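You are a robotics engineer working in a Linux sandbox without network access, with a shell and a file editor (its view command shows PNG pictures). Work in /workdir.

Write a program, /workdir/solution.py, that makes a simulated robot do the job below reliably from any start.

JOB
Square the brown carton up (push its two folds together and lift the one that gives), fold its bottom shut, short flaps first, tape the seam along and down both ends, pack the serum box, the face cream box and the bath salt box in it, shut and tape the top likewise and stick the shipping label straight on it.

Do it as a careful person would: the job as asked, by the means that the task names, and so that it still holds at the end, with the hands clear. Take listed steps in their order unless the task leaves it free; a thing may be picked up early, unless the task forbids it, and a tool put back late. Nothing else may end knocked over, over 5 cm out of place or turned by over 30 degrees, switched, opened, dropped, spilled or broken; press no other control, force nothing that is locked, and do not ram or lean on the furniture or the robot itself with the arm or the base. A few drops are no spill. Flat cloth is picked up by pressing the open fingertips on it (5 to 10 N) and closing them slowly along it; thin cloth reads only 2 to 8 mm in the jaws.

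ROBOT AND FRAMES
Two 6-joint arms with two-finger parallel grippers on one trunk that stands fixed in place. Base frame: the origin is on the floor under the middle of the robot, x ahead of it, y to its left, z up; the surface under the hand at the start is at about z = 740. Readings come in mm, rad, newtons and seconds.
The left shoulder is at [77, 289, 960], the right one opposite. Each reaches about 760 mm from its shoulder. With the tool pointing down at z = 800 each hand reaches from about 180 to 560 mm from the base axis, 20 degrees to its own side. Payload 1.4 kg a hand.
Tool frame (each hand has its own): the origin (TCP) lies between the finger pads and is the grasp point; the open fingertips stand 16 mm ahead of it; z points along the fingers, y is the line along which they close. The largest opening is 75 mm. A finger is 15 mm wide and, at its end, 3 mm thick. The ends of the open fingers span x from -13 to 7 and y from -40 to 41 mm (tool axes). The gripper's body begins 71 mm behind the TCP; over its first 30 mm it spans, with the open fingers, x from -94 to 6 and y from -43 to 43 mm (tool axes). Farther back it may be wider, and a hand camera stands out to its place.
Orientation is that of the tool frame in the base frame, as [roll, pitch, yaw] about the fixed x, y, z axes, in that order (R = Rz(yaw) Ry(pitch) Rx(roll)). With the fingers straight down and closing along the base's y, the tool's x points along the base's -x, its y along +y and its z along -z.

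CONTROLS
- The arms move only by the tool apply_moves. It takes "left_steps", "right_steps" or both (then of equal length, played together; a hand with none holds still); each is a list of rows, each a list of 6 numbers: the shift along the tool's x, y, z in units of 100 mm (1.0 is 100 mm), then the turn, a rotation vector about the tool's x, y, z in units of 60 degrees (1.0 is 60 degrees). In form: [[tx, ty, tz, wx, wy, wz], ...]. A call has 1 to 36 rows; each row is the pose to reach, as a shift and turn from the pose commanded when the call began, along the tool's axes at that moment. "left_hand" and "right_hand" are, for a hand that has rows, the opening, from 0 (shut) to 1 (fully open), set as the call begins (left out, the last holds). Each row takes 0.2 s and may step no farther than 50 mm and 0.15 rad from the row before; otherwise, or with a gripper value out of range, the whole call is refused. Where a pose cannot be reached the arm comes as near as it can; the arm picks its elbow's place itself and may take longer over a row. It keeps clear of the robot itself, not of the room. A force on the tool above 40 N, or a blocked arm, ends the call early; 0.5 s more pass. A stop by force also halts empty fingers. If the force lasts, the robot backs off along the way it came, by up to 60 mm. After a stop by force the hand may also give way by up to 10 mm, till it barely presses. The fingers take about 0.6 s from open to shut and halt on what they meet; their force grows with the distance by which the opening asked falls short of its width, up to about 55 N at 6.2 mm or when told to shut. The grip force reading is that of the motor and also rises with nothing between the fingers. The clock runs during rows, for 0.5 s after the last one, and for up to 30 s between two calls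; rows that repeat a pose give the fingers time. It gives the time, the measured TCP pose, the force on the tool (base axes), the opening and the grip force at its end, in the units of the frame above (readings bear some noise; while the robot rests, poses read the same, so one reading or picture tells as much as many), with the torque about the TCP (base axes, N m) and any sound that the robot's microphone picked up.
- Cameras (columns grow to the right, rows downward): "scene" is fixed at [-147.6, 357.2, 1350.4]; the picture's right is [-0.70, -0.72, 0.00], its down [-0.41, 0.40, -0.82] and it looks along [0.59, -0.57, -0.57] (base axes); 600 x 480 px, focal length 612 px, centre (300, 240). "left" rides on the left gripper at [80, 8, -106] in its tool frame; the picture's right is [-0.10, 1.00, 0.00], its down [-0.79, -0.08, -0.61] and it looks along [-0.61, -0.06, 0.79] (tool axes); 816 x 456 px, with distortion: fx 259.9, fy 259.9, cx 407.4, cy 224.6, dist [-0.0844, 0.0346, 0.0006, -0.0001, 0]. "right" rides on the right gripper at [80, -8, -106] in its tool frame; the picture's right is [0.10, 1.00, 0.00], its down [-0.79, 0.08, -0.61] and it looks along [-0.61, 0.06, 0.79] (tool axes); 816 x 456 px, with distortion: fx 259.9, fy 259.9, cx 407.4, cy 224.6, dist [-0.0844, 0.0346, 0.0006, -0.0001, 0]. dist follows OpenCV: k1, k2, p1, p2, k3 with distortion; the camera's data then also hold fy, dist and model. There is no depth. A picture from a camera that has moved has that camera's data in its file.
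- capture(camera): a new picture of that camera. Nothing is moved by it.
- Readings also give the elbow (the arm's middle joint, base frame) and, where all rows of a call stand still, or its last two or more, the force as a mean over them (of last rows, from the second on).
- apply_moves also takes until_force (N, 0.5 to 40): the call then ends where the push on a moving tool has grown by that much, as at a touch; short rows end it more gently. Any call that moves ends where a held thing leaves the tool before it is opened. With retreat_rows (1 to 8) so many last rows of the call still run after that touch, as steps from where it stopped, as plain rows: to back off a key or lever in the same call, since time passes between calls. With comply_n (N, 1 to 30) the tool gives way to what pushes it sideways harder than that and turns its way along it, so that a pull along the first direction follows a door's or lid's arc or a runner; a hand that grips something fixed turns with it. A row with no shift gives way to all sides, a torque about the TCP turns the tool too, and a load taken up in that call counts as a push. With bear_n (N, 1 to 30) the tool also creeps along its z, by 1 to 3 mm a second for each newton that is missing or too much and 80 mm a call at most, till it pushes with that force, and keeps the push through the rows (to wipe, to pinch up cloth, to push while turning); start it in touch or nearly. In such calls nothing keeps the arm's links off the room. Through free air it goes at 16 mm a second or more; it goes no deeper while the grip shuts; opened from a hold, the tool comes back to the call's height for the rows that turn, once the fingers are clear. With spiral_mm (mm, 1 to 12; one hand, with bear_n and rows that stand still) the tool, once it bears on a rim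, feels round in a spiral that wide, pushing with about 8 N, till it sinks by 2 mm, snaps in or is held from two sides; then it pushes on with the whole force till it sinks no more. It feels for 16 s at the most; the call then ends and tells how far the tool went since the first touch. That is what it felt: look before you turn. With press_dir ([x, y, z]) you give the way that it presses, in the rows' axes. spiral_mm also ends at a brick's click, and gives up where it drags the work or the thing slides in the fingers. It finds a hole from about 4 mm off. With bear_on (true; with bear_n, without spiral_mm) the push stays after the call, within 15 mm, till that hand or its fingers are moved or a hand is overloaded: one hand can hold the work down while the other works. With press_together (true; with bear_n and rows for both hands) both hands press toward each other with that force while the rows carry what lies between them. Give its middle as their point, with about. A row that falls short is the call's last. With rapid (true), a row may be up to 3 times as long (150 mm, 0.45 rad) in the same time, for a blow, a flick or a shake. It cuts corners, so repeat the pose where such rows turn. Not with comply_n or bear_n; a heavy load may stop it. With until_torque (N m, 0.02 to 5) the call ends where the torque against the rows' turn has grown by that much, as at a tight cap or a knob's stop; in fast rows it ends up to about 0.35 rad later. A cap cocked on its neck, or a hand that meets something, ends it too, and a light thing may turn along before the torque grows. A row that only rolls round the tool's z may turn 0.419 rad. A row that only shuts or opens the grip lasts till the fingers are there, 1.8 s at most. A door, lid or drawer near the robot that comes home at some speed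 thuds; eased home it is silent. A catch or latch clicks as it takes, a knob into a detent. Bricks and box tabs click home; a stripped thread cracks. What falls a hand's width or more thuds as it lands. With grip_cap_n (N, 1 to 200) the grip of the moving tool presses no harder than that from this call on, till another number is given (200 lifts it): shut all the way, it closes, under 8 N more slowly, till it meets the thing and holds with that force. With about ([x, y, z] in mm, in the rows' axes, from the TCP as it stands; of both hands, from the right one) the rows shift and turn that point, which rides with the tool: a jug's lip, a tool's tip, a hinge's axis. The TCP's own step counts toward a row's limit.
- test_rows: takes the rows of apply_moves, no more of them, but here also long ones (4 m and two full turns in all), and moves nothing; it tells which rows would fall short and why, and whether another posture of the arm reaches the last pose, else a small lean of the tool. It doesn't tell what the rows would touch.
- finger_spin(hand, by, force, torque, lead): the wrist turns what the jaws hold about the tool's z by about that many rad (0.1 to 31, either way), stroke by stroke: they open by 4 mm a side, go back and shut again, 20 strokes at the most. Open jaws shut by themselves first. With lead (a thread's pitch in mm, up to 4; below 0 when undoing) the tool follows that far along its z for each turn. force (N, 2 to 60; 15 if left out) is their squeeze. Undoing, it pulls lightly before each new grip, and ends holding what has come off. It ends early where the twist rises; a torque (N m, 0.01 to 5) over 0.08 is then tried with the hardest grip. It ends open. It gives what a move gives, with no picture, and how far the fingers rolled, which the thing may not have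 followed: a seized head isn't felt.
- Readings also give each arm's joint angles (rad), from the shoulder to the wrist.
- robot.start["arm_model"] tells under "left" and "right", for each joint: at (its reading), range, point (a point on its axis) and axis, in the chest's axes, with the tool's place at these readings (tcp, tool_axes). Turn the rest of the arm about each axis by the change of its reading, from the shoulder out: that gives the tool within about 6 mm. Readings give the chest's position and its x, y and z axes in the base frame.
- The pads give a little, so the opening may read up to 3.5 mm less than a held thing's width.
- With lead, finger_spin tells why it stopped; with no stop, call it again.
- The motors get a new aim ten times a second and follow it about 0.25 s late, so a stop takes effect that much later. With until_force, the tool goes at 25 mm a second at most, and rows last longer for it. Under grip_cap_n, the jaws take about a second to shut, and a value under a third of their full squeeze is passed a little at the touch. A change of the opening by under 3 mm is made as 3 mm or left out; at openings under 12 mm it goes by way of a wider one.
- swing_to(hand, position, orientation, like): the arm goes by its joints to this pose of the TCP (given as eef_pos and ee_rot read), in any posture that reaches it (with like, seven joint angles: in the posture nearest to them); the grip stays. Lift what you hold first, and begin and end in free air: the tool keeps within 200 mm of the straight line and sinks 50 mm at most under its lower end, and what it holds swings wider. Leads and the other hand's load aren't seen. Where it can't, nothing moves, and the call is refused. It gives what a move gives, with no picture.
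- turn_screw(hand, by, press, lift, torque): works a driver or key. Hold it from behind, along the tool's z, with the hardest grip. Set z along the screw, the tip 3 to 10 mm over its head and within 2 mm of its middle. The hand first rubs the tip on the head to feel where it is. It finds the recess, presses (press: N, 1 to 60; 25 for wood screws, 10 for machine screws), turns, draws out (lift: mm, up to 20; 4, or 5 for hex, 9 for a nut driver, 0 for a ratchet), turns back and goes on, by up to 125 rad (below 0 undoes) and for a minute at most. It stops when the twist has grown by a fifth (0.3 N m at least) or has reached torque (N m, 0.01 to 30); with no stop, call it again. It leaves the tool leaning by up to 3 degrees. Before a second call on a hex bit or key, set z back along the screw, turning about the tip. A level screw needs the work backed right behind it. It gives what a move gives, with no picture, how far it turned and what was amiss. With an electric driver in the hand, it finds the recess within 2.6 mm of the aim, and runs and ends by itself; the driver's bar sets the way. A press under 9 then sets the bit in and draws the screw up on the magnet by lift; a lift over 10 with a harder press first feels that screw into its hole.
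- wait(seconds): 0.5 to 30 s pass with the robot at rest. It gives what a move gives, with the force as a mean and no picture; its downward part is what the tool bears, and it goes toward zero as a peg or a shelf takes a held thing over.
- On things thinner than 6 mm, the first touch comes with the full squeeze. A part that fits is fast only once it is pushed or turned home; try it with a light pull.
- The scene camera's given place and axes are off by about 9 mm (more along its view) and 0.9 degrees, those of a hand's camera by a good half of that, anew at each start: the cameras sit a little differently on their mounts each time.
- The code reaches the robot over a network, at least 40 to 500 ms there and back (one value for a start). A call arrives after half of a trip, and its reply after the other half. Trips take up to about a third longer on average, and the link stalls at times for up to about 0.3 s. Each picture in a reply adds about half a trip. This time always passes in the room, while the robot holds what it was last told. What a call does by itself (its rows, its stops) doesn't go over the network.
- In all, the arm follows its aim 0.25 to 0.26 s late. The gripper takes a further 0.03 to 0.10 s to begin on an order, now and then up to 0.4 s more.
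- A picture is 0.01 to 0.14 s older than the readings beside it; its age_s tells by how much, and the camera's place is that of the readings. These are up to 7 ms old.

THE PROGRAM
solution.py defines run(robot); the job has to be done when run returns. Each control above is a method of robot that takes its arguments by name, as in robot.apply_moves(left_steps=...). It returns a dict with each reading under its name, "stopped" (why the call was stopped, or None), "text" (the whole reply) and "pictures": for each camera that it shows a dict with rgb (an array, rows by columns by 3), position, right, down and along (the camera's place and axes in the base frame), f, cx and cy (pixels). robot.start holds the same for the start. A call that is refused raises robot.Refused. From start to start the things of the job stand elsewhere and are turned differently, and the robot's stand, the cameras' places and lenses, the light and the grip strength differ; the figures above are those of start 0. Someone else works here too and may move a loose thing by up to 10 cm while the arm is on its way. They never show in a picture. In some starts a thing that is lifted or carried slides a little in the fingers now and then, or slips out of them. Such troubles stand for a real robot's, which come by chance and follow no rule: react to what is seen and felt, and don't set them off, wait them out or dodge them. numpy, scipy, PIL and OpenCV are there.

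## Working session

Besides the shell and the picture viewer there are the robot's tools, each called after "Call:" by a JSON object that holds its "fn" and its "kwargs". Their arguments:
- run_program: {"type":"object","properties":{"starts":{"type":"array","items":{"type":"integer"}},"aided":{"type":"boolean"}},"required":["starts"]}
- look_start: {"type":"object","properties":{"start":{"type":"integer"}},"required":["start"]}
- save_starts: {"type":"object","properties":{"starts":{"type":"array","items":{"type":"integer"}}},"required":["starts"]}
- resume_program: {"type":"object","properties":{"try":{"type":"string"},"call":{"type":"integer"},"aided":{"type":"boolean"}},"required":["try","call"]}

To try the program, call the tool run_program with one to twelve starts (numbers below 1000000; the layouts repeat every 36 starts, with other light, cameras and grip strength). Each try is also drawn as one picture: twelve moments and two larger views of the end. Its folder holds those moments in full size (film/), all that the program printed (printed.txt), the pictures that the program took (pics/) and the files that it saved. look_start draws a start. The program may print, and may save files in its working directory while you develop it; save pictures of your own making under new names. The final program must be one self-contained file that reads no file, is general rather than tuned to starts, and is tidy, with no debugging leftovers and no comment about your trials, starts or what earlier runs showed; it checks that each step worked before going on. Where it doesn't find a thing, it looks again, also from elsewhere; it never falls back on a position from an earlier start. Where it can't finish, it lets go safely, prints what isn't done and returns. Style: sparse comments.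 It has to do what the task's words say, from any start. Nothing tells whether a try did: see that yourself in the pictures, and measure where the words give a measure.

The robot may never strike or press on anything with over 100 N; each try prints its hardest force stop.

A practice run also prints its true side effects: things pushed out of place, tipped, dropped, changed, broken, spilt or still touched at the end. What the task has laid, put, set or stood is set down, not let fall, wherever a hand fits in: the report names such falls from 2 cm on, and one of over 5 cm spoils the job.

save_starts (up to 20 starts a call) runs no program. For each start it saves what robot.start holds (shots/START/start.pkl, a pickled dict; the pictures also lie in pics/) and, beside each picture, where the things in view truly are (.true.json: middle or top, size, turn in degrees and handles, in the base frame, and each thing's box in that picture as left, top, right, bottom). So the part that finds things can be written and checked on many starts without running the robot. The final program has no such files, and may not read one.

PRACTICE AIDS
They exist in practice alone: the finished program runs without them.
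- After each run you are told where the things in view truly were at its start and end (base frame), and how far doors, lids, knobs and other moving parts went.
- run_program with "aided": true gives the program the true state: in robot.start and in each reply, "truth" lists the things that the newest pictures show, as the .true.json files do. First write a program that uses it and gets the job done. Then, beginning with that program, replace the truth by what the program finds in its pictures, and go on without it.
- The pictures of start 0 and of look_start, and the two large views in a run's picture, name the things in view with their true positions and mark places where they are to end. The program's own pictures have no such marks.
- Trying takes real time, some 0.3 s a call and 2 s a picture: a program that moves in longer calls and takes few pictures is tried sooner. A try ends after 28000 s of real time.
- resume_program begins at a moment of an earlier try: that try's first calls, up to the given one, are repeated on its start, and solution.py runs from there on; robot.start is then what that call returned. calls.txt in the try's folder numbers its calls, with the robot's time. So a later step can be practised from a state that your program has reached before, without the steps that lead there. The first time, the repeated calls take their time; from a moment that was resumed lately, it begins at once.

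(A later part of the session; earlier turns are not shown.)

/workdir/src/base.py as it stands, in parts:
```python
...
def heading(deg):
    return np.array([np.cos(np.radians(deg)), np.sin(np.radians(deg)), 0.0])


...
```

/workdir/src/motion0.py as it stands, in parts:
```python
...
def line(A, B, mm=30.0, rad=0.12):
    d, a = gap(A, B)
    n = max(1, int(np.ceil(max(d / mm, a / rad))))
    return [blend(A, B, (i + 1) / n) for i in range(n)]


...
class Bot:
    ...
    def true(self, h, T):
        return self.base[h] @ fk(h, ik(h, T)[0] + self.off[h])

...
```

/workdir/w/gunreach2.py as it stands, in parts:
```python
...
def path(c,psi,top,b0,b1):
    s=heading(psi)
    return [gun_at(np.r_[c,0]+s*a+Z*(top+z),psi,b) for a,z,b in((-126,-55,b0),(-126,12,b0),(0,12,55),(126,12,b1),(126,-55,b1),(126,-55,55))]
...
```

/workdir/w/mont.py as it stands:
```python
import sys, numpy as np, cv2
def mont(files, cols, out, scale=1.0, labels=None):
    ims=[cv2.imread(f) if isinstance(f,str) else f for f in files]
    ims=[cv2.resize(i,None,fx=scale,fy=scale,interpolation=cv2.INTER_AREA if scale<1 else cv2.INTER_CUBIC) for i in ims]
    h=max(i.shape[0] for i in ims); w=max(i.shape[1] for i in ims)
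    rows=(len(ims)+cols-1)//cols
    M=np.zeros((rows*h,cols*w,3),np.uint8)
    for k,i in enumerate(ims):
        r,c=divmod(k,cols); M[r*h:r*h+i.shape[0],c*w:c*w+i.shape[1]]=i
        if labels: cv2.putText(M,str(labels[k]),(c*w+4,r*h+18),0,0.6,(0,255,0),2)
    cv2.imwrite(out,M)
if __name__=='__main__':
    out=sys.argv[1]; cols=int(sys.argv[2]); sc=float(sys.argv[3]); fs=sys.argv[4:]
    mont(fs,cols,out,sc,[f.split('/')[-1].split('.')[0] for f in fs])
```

```bash
cd /workdir; ls; ls runs; cat solution.py
```

```text
pics
runs
shots
solution.py
src
start0
w
003_start3
004_start31
005_start31
006_start19
007_start19
008_start19
009_start19
010_start19
011_start19
012_start19
013_start19
014_start19
015_start19
016_start19
017_start19
018_start19
019_start19
020_start19
import sys; sys.path.insert(0,'/workdir/src')
from motion0 import *
def run(robot):
    b=Bot(robot,'/workdir/runs/019_start19/state77.pkl')
    g1=tool([-55,-17,22],0,15,180); b.carry['right']=(5,b.carry['right'][1])
    F=pose([406,-133,740],rot(Z,-76)); u=F[:3,0]; v=F[:3,1]
    p=put(F,[90,0,157+12]); s=-u
    def at(d,beta,f=-3*Z,z=0):
        T=gun_at(p+s*d+z*Z,104,beta)@g1
        return T,np.r_[f,np.cross(p+s*d-T[:3,3],f)/1000]
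    b.go(right=at(0,90,0*Z,30),hold=2); b.show('over')
    b.go(right=[at(0,90,0*Z),at(0,90,-9*Z)],mm=15,hold=3); b.show('down')
    b.go(right=at(50,90,-9*Z),mm=10,hold=1); b.show('50')
    b.look('scene'); b.carton()
    b.go(right=[at(50,x,-6*Z) for x in(100,110,120,130)],mm=25,hold=3); b.show('130')
    b.look('left'); b.carton()
    b.go(right=[at(50,x,-6*Z) for x in(120,110,100,90)]+[at(100,90,-6*Z)],mm=25,hold=1); b.show('100')
    b.look('scene'); b.carton()
```

```bash
cd /workdir; cat src/base.py; cat src/cam0.py; cat src/motion0.py; cat w/cal19.py; cat w/last.sh
```

```text
import numpy as np
import cv2
from scipy.spatial.transform import Rotation

HANDS = ("left", "right")
SIDE = {"left": 1.0, "right": -1.0}
X, Y, Z = np.eye(3)
Q_LO = np.array([-2.583, -1.536, 0.035, -1.536, 0.035, -2.059])
Q_HI = np.array([3.019, 2.059, 3.054, 1.536, 3.107, 2.059])
UPPER, FORE, FORE_BEND = 264.0, float(np.hypot(245.0, 60.0)), float(np.arctan2(60.0, 245.0))
WRIST, HAND_LEN, HAND_OFF = 74.0, 166.3, 44.0


def unit(v):
    v = np.asarray(v, float)
    return v / np.linalg.norm(v)


def rot(axis, deg):
    return Rotation.from_rotvec(unit(axis) * np.radians(deg)).as_matrix()


def rotvec(R):
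    return Rotation.from_matrix(R).as_rotvec()


def pose(p=(0, 0, 0), R=None):
    T = np.eye(4)
    T[:3, 3] = p
    if R is not None:
        T[:3, :3] = R
    return T


def inv(T):
    return pose(-T[:3, :3].T @ T[:3, 3], T[:3, :3].T)


def put(T, pts):
    return np.asarray(pts, float) @ T[:3, :3].T + T[:3, 3]


def frame(z, x):
    """Tool axes with the fingers along z and the camera's side as near to x as can be."""
    z = unit(z)
    x = unit(np.asarray(x, float) - z * np.dot(x, z))
    return np.column_stack([x, np.cross(z, x), z])


def heading(deg):
    return np.array([np.cos(np.radians(deg)), np.sin(np.radians(deg)), 0.0])


def shifted(T, d):
    return pose(T[:3, 3] + d, T[:3, :3])


def turned(T, point, axis, deg):
    R = rot(axis, deg)
    return pose(point + R @ (T[:3, 3] - point), R @ T[:3, :3])


def blend(A, B, s):
    R = A[:3, :3] @ Rotation.from_rotvec(s * rotvec(A[:3, :3].T @ B[:3, :3])).as_matrix()
    return pose(A[:3, 3] + s * (B[:3, 3] - A[:3, 3]), R)


def gap(A, B):
    return np.linalg.norm(B[:3, 3] - A[:3, 3]), np.linalg.norm(rotvec(A[:3, :3].T @ B[:3, :3]))


def links(hand, q):
    """Points on the six joint axes, the axes, and the tool's pose."""
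    s = SIDE[hand]
    yaw = -s * q[0]
    e, n = np.array([np.cos(yaw), np.sin(yaw), 0.0]), np.array([-np.sin(yaw), np.cos(yaw), 0.0])
    root = np.array([60.0, 300.0 * s, 960.0])
    a2, a3, a4 = q[1], q[1] + q[2] - FORE_BEND, q[1] + q[2] + q[3]
    shoulder = root + 20.0 * e
    elbow = shoulder + UPPER * (np.sin(a2) * e + np.cos(a2) * Z)
    wrist = elbow + FORE * (np.sin(a3) * e + np.cos(a3) * Z)
    d = np.sin(a4) * e + np.cos(a4) * Z
    k = np.cross(d, n)
    centre = wrist + WRIST * d
    b = s * (q[4] - np.pi / 2)
    z, y0 = np.cos(b) * d + np.sin(b) * n, np.cos(b) * n - np.sin(b) * d
    x0 = np.cross(y0, z)
    c = -s * q[5]
    x = np.cos(c) * x0 + np.sin(c) * y0
    T = pose(centre + HAND_LEN * z + HAND_OFF * x, np.column_stack([x, np.cross(z, x), z]))
    return np.array([root, shoulder, elbow, wrist, centre, centre]), np.array([-s * Z, n, n, n, s * k, -s * z]), T


def fk(hand, q):
    return links(hand, q)[2]


def ik(hand, T):
    """Joint angles for a tool pose and their least distance to a limit (below 0: out of reach)."""
    s = SIDE[hand]
    x, z = T[:3, 0], T[:3, 2]
    v = T[:3, 3] - HAND_LEN * z - HAND_OFF * x - np.array([60.0, 300.0 * s, 960.0])
    yaw = np.arctan2(v[1], v[0])
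    e, n = np.array([np.cos(yaw), np.sin(yaw), 0.0]), np.array([-np.sin(yaw), np.cos(yaw), 0.0])
    b = np.arcsin(np.clip(z @ n, -1, 1))
    a4 = np.arctan2(z @ e, z[2]) % (2 * np.pi)
    d = np.sin(a4) * e + np.cos(a4) * Z
    r, h = v @ e - 20.0 - WRIST * np.sin(a4), v[2] - WRIST * np.cos(a4)
    reach = np.hypot(r, h)
    bend = np.arccos(np.clip((reach ** 2 - UPPER ** 2 - FORE ** 2) / (2 * UPPER * FORE), -1, 1))
    a2 = np.arctan2(r, h) - np.arctan2(FORE * np.sin(bend), UPPER + FORE * np.cos(bend))
    y0 = np.cos(b) * n - np.sin(b) * d
    c = np.arctan2(x @ y0, x @ np.cross(y0, z))
    q3 = bend + FORE_BEND
    q = np.array([-s * yaw, a2, q3, a4 - a2 - q3, np.pi / 2 + s * b, -s * c])
    room = min(np.min(q - Q_LO), np.min(Q_HI - q), (UPPER + FORE - 4.0 - reach) / 100.0)
    return q, room
from base import *
FOCAL, CX, CY = 259.9, 407.4, 224.6
DIST = np.array([-0.0844, 0.0346, 0.0006, -0.0001, 0.0])
K = np.array([[FOCAL, 0, CX], [0, FOCAL, CY], [0, 0, 1.0]])

def mount(hand):
    s = SIDE[hand]
    z = unit([-0.6092, -0.0597 * s, 0.7908]); x = unit([-0.0975 * s, 0.9952, 0.0])
    x = unit(x - z * (x @ z))
    return pose([79.5, 7.7 * s, -106.0], np.column_stack([x, np.cross(z, x), z]))

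def cam_pose(p):
    R = np.column_stack([p['right'], p['down'], p['along']])
    u, _, v = np.linalg.svd(R)
    return pose(p['position'], u @ v)

def distort(n):
    x, y = n[..., 0], n[..., 1]
    r2 = np.minimum(x * x + y * y, 9.0)
    k = 1 + DIST[0] * r2 + DIST[1] * r2 * r2
    return np.stack([(x * k + 2 * DIST[2] * x * y + DIST[3] * (r2 + 2 * x * x)) * FOCAL + CX, (y * k + DIST[2] * (r2 + 2 * y * y) + 2 * DIST[3] * x * y) * FOCAL + CY], -1)

def project(C, P):
    v = (np.asarray(P, float) - C[:3, 3]) @ C[:3, :3]
    z = np.maximum(v[..., 2:], 1e-3)
    return distort(v[..., :2] / z)

def undist(uv):
    uv = np.asarray(uv, float).reshape(-1, 1, 2)
    return cv2.undistortPointsIter(uv, K, DIST, None, None, (3, 30, 1e-7)).reshape(-1, 2)

def rays(C, uv):
    n = undist(uv)
    return np.c_[n, np.ones(len(n))] @ C[:3, :3].T

def on_plane(C, uv, z):
    d = rays(C, uv)
    return C[:3, 3] + d * ((z - C[2, 3]) / d[:, 2:])

def ortho(img, C, z, x0, x1, y0, y1, res=1.0):
    """Top view: up is +x, left is +y."""
    xs, ys = np.arange(x1, x0, -res), np.arange(y1, y0, -res)
    P = np.stack([*np.meshgrid(xs, ys, indexing='ij'), np.full((len(xs), len(ys)), z)], -1)
    uv = project(C, P).astype(np.float32)
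    return cv2.remap(img, uv[..., 0], uv[..., 1], cv2.INTER_CUBIC)
from base import *
import pickle, os, sys
sys.path.insert(0,'/workdir/w')


def line(A, B, mm=30.0, rad=0.12):
    d, a = gap(A, B)
    n = max(1, int(np.ceil(max(d / mm, a / rad))))
    return [blend(A, B, (i + 1) / n) for i in range(n)]


STIFF = np.array([80.0, 80, 80, 10, 10, 10])
FRICTION = np.array([.005, .012, .011, .010, .008, .007])
KEEP = ('cmd', 'n', 'mem', 'goal', 'load', 'play', 'qgoal', 'trim', 'carry')


class Bot:
    def __init__(self, robot, state=None):
        import cal19
        self.robot = robot
        self.base, self.off, self.mnt = cal19.BASE, cal19.OFF, cal19.MNT
        self.log = []
        self.n = 0
        self.mem = {}
        self.truth = {t['name']: t for t in robot.start.get('truth', [])}
        if state:
            s = pickle.load(open(state, 'rb'))
            self.note(s['last'])
            self.cmd = s['cmd']
        else:
            s = {}
            self.note(robot.start)
            self.cmd = {h: self.read[h].copy() for h in HANDS}
        self.goal = {h: self.true(h, self.cmd[h]) for h in HANDS}
        self.qgoal = dict(self.q)
        self.load, self.play, self.trim = ({h: np.zeros(6) for h in HANDS} for _ in range(3))
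        self.carry = {h: (0.0, np.zeros(3)) for h in HANDS}
        self.__dict__.update({k: s[k] for k in KEEP if k in s})

    def true(self, h, T):
        return self.base[h] @ fk(h, ik(h, T)[0] + self.off[h])

    def joints(self, h, T):
        q, room = ik(h, inv(self.base[h]) @ T)
        return q - self.off[h], room

    def raw(self, h, T):
        return fk(h, self.joints(h, T)[0])

    def aim(self, h):
        return self.goal[h]

    def at(self, h):
        return self.base[h] @ fk(h, self.q[h] + self.off[h])

    def note(self, r):
        if 'left_eef_pos' in r:
            self.last = r
            self.read = {h: pose(r[h + '_eef_pos'], Rotation.from_euler('xyz', r[h + '_ee_rot']).as_matrix()) for h in HANDS}
            self.q = {h: np.delete(r[h + '_joint angles'], 2) for h in HANDS}
            self.force = {h: np.array(r.get(h + '_mean force', r[h + '_contact_force']), float) for h in HANDS}
            self.opening = {h: r[h + '_opening'] for h in HANDS}
        if r.get('truth'):
            self.truth = {t['name']: t for t in r['truth']}

    def save(self):
        pickle.dump(dict({k: getattr(self, k) for k in KEEP}, last={k: v for k, v in self.last.items() if k != 'pictures'}), open(f'state{self.n}.pkl', 'wb'))
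        pickle.dump(self.log[-1], open(f'log{self.n}.pkl', 'wb'))

    def call(self, name, **kw):
        r = getattr(self.robot, name)(**kw)
        self.n += 1
        self.note(r)
        self.log.append(dict(n=self.n, name=name, kw=kw, r=r, cmd=dict(self.cmd), q=dict(self.q)))
        return r

    def raw_rows(self, h, steps):
        out, A = [], self.cmd[h]
        for T, W in steps:
            q = self.joints(h, T)[0]
            self.play[h] = np.clip(self.play[h] + 1.5 * (q - self.qgoal[h]), -FRICTION, FRICTION)
            self.qgoal[h] = q
            P, ax, _ = links(h, q)
            tau = np.cross(ax, (T[:3, 3] - P) / 1000) @ W[:3] + ax @ W[3:]
            tau = tau + self.carry[h][0] * np.cross(ax, (put(T, self.carry[h][1]) - P) / 1000)[:, 2]
            out.append(fk(h, np.clip(q + self.play[h] + self.trim[h] + tau / STIFF, Q_LO + .01, Q_HI - .01)))
        return out

    def rows(self, paths, grips=None, hold=0, **kw):
        grips = dict(grips or {})
        for h in grips:
            paths.setdefault(h, [(self.goal[h], self.load[h])])
        for h, p in paths.items():
            self.goal[h], self.load[h] = p[-1]
        n = max(len(p) for p in paths.values()) + hold
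        raw = {h: [self.cmd[h]] + self.raw_rows(h, p + [p[-1]] * (n - len(p))) for h, p in paths.items()}
        paths = {h: [] for h in raw}
        for i in range(n):
            k = max(len(line(p[i], p[i + 1], 49.0, 0.148)) for p in raw.values())
            for h, p in raw.items():
                paths[h] += [blend(p[i], p[i + 1], (j + 1) / k) for j in range(k)]
        n = max(len(p) for p in paths.values())
        for i in range(0, n, 36):
            args = dict(kw)
            for h, p in paths.items():
                D = [inv(self.cmd[h]) @ T for T in p[i:i + 36]]
                args[h + '_steps'] = [[*map(float, T[:3, 3] / 100), *map(float, rotvec(T[:3, :3]) / (np.pi / 3))] for T in D]
                if h in grips and i == 0:
                    args[h + '_hand'] = float(grips[h])
            r = self.call('apply_moves', **args)
            short = 'out of reach' in r['text']
            for h, p in paths.items():
                self.cmd[h] = p[min(i + 35, n - 1)]
                if r['stopped'] or short or 'bear_n' in kw:
                    self.cmd[h], self.goal[h], self.load[h] = self.read[h].copy(), self.at(h), np.zeros(6)
            extra = [l for l in r['text'].split('\n') if not l.startswith(('left_', 'right_', 'chest', 't:')) and 'allow a turn' not in l]
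            if r['stopped'] or extra:
                print('   #', self.n, r['stopped'], extra)
            self.save()
            if r['stopped'] or short:
                break
        return r

    def joint_line(self, h, A, B, mm=45.0, rad=0.14):
        qa, qb = self.joints(h, A)[0] + self.off[h], self.joints(h, B)[0] + self.off[h]
        n = 1
        while True:
            P = [self.base[h] @ fk(h, qa + (qb - qa) * i / n) for i in range(n + 1)]
            g = np.array([gap(a, b) for a, b in zip(P, P[1:])]).max(0)
            if g[0] <= mm and g[1] <= rad:
                return P[1:]
            n += 1

    def go(self, mm=35.0, rad=0.12, joint=False, grips=None, hold=0, n=1, kw=None, **goals):
        """goals: pose, (pose, force or wrench) or a list of these."""
        paths = {}
        for h, G in goals.items():
            G = G if isinstance(G, list) else [G]
            A, W0, P = self.goal[h], self.load[h], []
            for B in G:
                B, W = B if isinstance(B, tuple) else (B, np.zeros(6))
                W = np.r_[W, np.zeros(6 - len(W))]
                L = self.joint_line(h, A, B) if joint else line(A, B, mm, rad)
                if len(L) < n:
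                    L = [blend(A, B, (i + 1) / n) for i in range(n)]
                P += [(T, W0 + (W - W0) * (i + 1) / len(L)) for i, T in enumerate(L)]
                A, W0 = B, W
            k = int(np.argmin([self.joints(h, T)[1] for T, _ in P]))
            q, room = self.joints(h, P[k][0])
            if room < 0:
                print('   ! out of reach', h, k, round(room, 3), np.round(q, 2))
            paths[h] = P
        return self.rows(paths, grips, hold, **(kw or {}))

    def wrench(self, h):
        """Force the hand exerts, by the joints' lag."""
        P, ax, T = links(h, self.q[h])
        tau = (ik(h, self.cmd[h])[0] - self.q[h] - self.play[h])
        tau = tau - self.carry[h][0] * np.cross(ax, (put(T, self.carry[h][1]) - P) / 1000)[:, 2] / STIFF
        Jv = np.cross(ax, (T[:3, 3] - P) / 1000)
        return np.linalg.lstsq(Jv / STIFF[:, None], tau, rcond=None)[0]

    def look(self, cam):
        r = self.call('capture', camera=cam)
        self.save()
        return r['pictures'][cam]

    def show(self, tag=''):
        s = f'[{self.n}] t={self.last["t"]} {tag}'
        for h in HANDS:
            s += f' | {h[0]} p={np.round(self.at(h)[:3,3]).astype(int).tolist()} e={np.round(self.at(h)[:3,3]-self.goal[h][:3,3]).astype(int).tolist()}/{np.degrees(gap(self.at(h),self.goal[h])[1]):.0f} F={np.round(self.force[h]).astype(int).tolist()} W={np.round(self.wrench(h)).astype(int).tolist()} o={self.opening[h]}'
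        print(s.replace(', ', ','))

    def carton(self):
        s = ''
        for k, t in sorted(self.truth.items()):
            if 'now' in t:
                s += ''.join(w[0] for w in k.split()[2:]) + f"={t['now']:.0f} "
            elif k in ('brown carton', 'red tape gun'):
                s += f"{k.split()[-1]} {t['centre']} yaw {t['yaw']} tilt {t['tilt']} "
        print('    ', s)


def tool(p, az, tilt=0.0, roll=0.0):
    """Fingers tilted from straight down toward the heading az; the camera on the side away from az."""
    e = heading(az)
    z = np.sin(np.radians(tilt)) * e - np.cos(np.radians(tilt)) * Z
    x = -np.cos(np.radians(tilt)) * e - np.sin(np.radians(tilt)) * Z
    return pose(p, frame(z, x) @ rot(Z, roll))


def tipped(tip, R):
    """Tool pose that puts the middle of the fingertips at tip."""
    return pose(np.asarray(tip, float) - R @ np.array([-3.0, 0, 16.0]), R)


ROLLER = np.array([141.5, -50.5, 29.0])


def gun_at(p, psi, beta):
    s = heading(psi); b = np.radians(beta)
    gx = -(np.cos(b) * s + np.sin(b) * Z); gz = np.cross(Z, s)
    R = np.column_stack([gx, np.cross(gz, gx), gz])
    return pose(p - R @ ROLLER, R)
import sys; sys.path.insert(0,'/workdir/src'); sys.path.insert(0,'/workdir/w')
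from cam0 import *
import pickle
def vec(x): return pose(x[:3],Rotation.from_rotvec(np.radians(x[3:6])).as_matrix())
_x={h:pickle.load(open(f'/workdir/w/fit_{h}.pkl','rb')) for h in HANDS}
OFF={h:np.radians(_x[h][:6]) for h in HANDS}
MNT={h:mount(h)@vec(_x[h][6:12]) for h in HANDS}
BASE={h:pose([60,300*SIDE[h],890])@vec(_x[h][24:30]*[1,1,1,1,1,0])@inv(pose([60,300*SIDE[h],890])) for h in HANDS}
def toolq(h,q): return BASE[h]@fk(h,q+OFF[h])
def camq(h,q): return toolq(h,q)@MNT[h]
def grid(o,x0,x1,y0,y1,res,step=20):
    for x in range(int(np.ceil(x0/step))*step,x1,step):
        r=int((x1-x)/res); cv2.line(o,(0,r),(8,r),(255,0,0)); cv2.putText(o,str(x),(10,r+4),0,0.4,(255,0,0))
        for y in range(int(np.ceil(y0/step))*step,y1,step): cv2.circle(o,(int((y1-y)/res),r),1,(0,255,0),-1)
    for y in range(int(np.ceil(y0/step))*step,y1,step):
        c=int((y1-y)/res); cv2.line(o,(c,0),(c,8),(255,0,0)); cv2.putText(o,str(y),(c-8,20),0,0.4,(255,0,0))
    return o
if __name__=='__main__':
    from mont import mont
    V,pairs=pickle.load(open('/workdir/w/sfm.pkl','rb'))
    G=pose([435,-466,0],rot(Z,4)); ims=[]
    for i,z in((22,794),(26,794),(27,794),(26,742)):
        v=V[i];C=inv(G)@camq(v['h'],v['q'])
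        o=ortho(v['img'][...,::-1],C,z,-170,170,-80,80,0.35)
        ims.append(grid((255*(o/255.)**0.7).astype(np.uint8),-170,170,-80,80,.35))
    mont(ims,4,'/workdir/w/b.png')
#!/bin/bash
# montage of the newest run's pictures: last.sh cols scale [count] [pattern]
d=$(ls -d /workdir/runs/* | tail -1); echo $d
python3 /workdir/w/mont.py /workdir/w/a.png $1 $2 $(ls $d/pics/*${4}.png | grep -v '/000_' | tail -${3:-12})
```

View /workdir/start0/pics/000_scene.png

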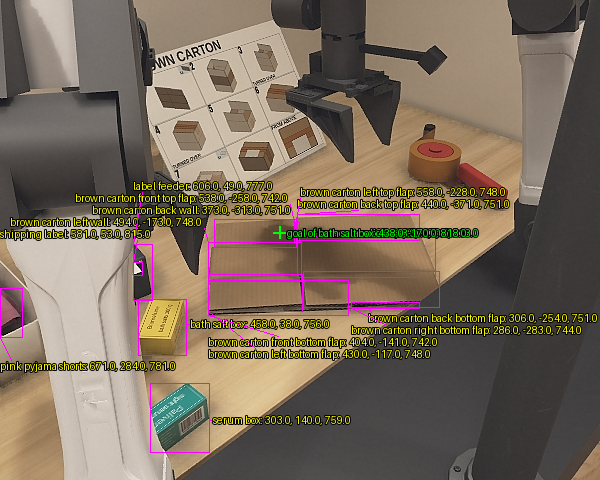

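```bash
cd /workdir; cat w/tab2.py; ls shots/19 shots/19/pics; cat shots/19/pics/000_scene.true.json | head -c 5000; ls runs/016_start19 runs/016_start19/pics
```

```text
import json,pickle,numpy as np
for s in range(36):
    T={}
    for c in ['scene','left','right']:
        for t in json.load(open(f'shots/{s}/pics/000_{c}.true.json'))['things']:
            T[t['name']]=t
    print(s,{k:v for k,v in T.get('red tape gun',{}).items() if k not in('name','box')})
    if s in (2,4,24,31):
        for k in sorted(T):
            if 'carton' in k or 'feeder' in k: print('    ',{a:b for a,b in T[k].items() if a!='box'})
shots/19:
pics
start.pkl

shots/19/pics:
000_left.json
000_left.png
000_left.true.json
000_right.json
000_right.png
000_right.true.json
000_scene.json
000_scene.png
000_scene.true.json
{"time_s": 0.0, "things": [{"name": "brown carton", "centre": [385.0, -148.0, 742.0], "size": [220.0, 101.0, 4.0], "yaw": -75.0, "tilt": 0, "foot_top_z": [740.0, 743.0]}, {"name": "serum box", "centre": [257.0, 189.0, 759.0], "size": [110.0, 38.0, 38.0], "yaw": 96.0, "tilt": 0, "foot_top_z": [740.0, 778.0]}, {"name": "brown carton inside", "top": [342.0, -159.0, 818.0], "size": [208.0, 138.0], "yaw": -75.0}, {"name": "face cream box", "centre": [382.0, 232.0, 760.0], "size": [56.0, 56.0, 41.0], "yaw": -85.0, "tilt": 0, "foot_top_z": [740.0, 781.0], "box": [62, 122, 100, 170]}, {"name": "bath salt box", "centre": [360.0, 64.0, 756.0], "size": [85.0, 50.0, 32.0], "yaw": 33.0, "tilt": 0, "foot_top_z": [740.0, 772.0], "box": [95, 177, 148, 233]}, {"name": "shipping label", "centre": [539.0, 130.0, 815.0], "size": [76.0, 114.0, 0.0], "yaw": -88.0, "tilt": 0, "foot_top_z": [814.0, 816.0], "box": [212, 95, 218, 103]}, {"name": "brown carton left bottom flap", "centre": [294.0, -136.0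, 748.0], "handles": [[271.0, -167.0, 749.0]], "moves": "turns", "axis": [0.26, -0.96, 0.03], "pivot": [330.0, -126.0, 748.0], "now": 0.0, "shut_open": [90.0, 0.0], "box": [111, 268, 224, 346]}, {"name": "brown carton front bottom flap", "centre": [299.0, -171.0, 742.0], "handles": [[261.0, -145.0, 742.0]], "moves": "turns", "axis": [-0.26, 0.96, 0.0], "pivot": [336.0, -161.0, 742.0], "now": 0.0, "shut_open": [90.0, 0.0], "box": [110, 306, 237, 375]}, {"name": "brown carton left wall", "centre": [375.0, -114.0, 748.0], "moves": "turns", "axis": [-0.96, -0.26, 0.0], "pivot": [395.0, -186.0, 749.0], "now": 2.0, "shut_open": [90.0, 0.0], "box": [142, 225, 260, 306]}, {"name": "brown carton left top flap", "centre": [457.0, -91.0, 748.0], "handles": [[486.0, -83.0, 748.0]], "moves": "turns", "axis": [-0.26, 0.96, -0.03], "pivot": [420.0, -101.0, 748.0], "now": 0.0, "shut_open": [90.0, 0.0], "box": [181, 195, 284, 259]}, {"name": "brown carton back bottom flap", "centre": [339.0, -316.0, 751.0], "handles": [[319.0, -358.0, 751.0]], "moves": "turns", "axis": [0.26, -0.96, 0.0], "pivot": [376.0, -306.0, 751.0], "now": 0.0, "shut_open": [90.0, 0.0], "box": [195, 309, 362, 423]}, {"name": "brown carton front top flap", "centre": [470.0, -124.0, 742.0], "handles": [[499.0, -116.0, 742.0]], "moves": "turns", "axis": [0.26, -0.96, 0.0], "pivot": [434.0, -134.0, 742.0], "now": 0.0, "shut_open": [90.0, 0.0], "box": [211, 196, 286, 259]}, {"name": "brown carton back wall", "centre": [424.0, -292.0, 751.0], "moves": "turns", "axis": [-0.96, -0.26, 0.0], "pivot": [454.0, -398.0, 749.0], "now": 178.0, "shut_open": [90.0, 0.0], "box": [223, 258, 396, 377]}, {"name": "brown carton right bottom flap", "centre": [352.0, -348.0, 744.0], "handles": [[317.0, -333.0, 744.0]], "moves": "turns", "axis":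 [-0.26, 0.96, -0.03], "pivot": [389.0, -338.0, 744.0], "now": -0.0, "shut_open": [90.0, 0.0], "box": [337, 377, 362, 421]}, {"name": "brown carton back top flap", "centre": [510.0, -269.0, 751.0], "handles": [[539.0, -261.0, 751.0]], "moves": "turns", "axis": [-0.26, 0.96, 0.0], "pivot": [473.0, -279.0, 751.0], "now": 0.0, "shut_open": [90.0, 0.0], "box": [264, 225, 415, 317]}, {"name": "red tape gun", "centre": [435.0, -466.0, 769.0], "size": [307.0, 125.0, 58.0], "yaw": 4.0, "tilt": 0, "foot_top_z": [740.0, 798.0], "handles": [[343.0, -490.0, 769.0]], "box": [344, 311, 518, 480]}]}runs/016_start19:
calls.txt
film
film.png
log57.pkl
log58.pkl
log59.pkl
log60.pkl
log61.pkl
log62.pkl
log63.pkl
log64.pkl
log65.pkl
log66.pkl
log67.pkl
log68.pkl
log69.pkl
log70.pkl
log71.pkl
log72.pkl
pics
printed.txt
solution.py
state57.pkl
state58.pkl
state59.pkl
state60.pkl
state61.pkl
state62.pkl
state63.pkl
state64.pkl
state65.pkl
state66.pkl
state67.pkl
state68.pkl
state69.pkl
state70.pkl
state71.pkl
state72.pkl

runs/016_start19/pics:
091_right.json
091_right.png
097_left.json
097_left.png
098_right.json
098_right.png
101_left.json
101_left.png
```

```bash
cd /workdir; cat > w/lay.py <<'E'
import json,numpy as np,cv2,sys
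sys.path.insert(0,'/workdir/src')
from base import *
def things(s):
    T={}
    for c in ['scene','left','right']:
        for t in json.load(open(f'/workdir/shots/{s}/pics/000_{c}.true.json'))['things']:
            T[t['name']]=t
    return T
def flat(T):
    if 'brown carton' in T:
        t=T['brown carton']; return np.array(t['centre'][:2]),t['yaw']
    if 'brown carton back wall' in T:
        t=T['brown carton back wall']; a=np.array(t['axis']); v=-a; yaw=np.degrees(np.arctan2(v[1],v[0]))-90
        return np.array(t['centre'][:2])-150*heading(yaw)[:2],yaw
    return None,None
if __name__=='__main__':
    tiles=[];names={}
    k=0.19
    for s in range(36):
        T=things(s)
        im=np.full((int(750*k),int(1400*k),3),255,np.uint8)
        def px(P): P=np.asarray(P,float); return np.stack([(600-P[...,1])*k,(850-P[...,0])*k],-1).astype(np.int32)
        def rect(c,yaw,a0,a1,b0,b1,col,th=1):
            u=heading(yaw)[:2];v=heading(yaw+90)[:2]
            P=px([c+a*u+b*v for a,b in((a0,b0),(a1,b0),(a1,b1),(a0,b1))])
            cv2.fillPoly(im,[P],col) if th<0 else cv2.polylines(im,[P],True,col,th)
        for y in range(-600,601,300): cv2.line(im,tuple(px([100,y])),tuple(px([850,y])),(225,225,225) if y else (150,150,150))
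        for x in range(200,801,200): cv2.line(im,tuple(px([x,-800])),tuple(px([x,600])),(225,225,225))
        c,yaw=flat(T)
        if c is not None:
            rect(c,yaw,-110,260,-126,126,(90,140,190),-1); rect(c,yaw,-110,110,-126,-50,(50,90,140),-1)
        for n,t in T.items():
            names[n]=names.get(n,0)+1
            if 'carton' in n and 'leaflet' not in n or 'size' not in t or 'centre' not in t: continue
            col={'serum box':(160,160,0),'face cream box':(200,100,255),'bath salt box':(0,200,230),'red tape gun':(0,0,255),'label feeder':(0,0,0),'shipping label':(0,160,0)}.get(n,(130,130,130))
            a,b=t['size'][:2]; rect(np.array(t['centre'][:2]),t['yaw'],-a/2,a/2,-b/2,b/2,col,-1 if 'box' in n else 1)
        cv2.putText(im,str(s),(2,14),0,0.5,(0,0,0)); cv2.rectangle(im,(0,0),im.shape[1::-1],(0,0,0)); tiles.append(im)
    cv2.imwrite('/workdir/w/a.png',np.vstack([np.hstack(tiles[i:i+6]) for i in range(0,36,6)]))
    print({n:v for n,v in names.items() if 'flap' not in n})
E
python3 w/lay.py
```

```text
{'serum box': 36, 'brown carton inside': 36, 'face cream box': 36, 'bath salt box': 36, 'shipping label': 36, 'brown carton back wall': 35, 'brown carton left wall': 36, 'label feeder': 10, 'pink pyjama shorts': 1, 'brown carton': 33, 'red tape gun': 7, 'brown carton right wall': 14, 'face oil bottle': 8, 'wrapped face soap': 3}
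```

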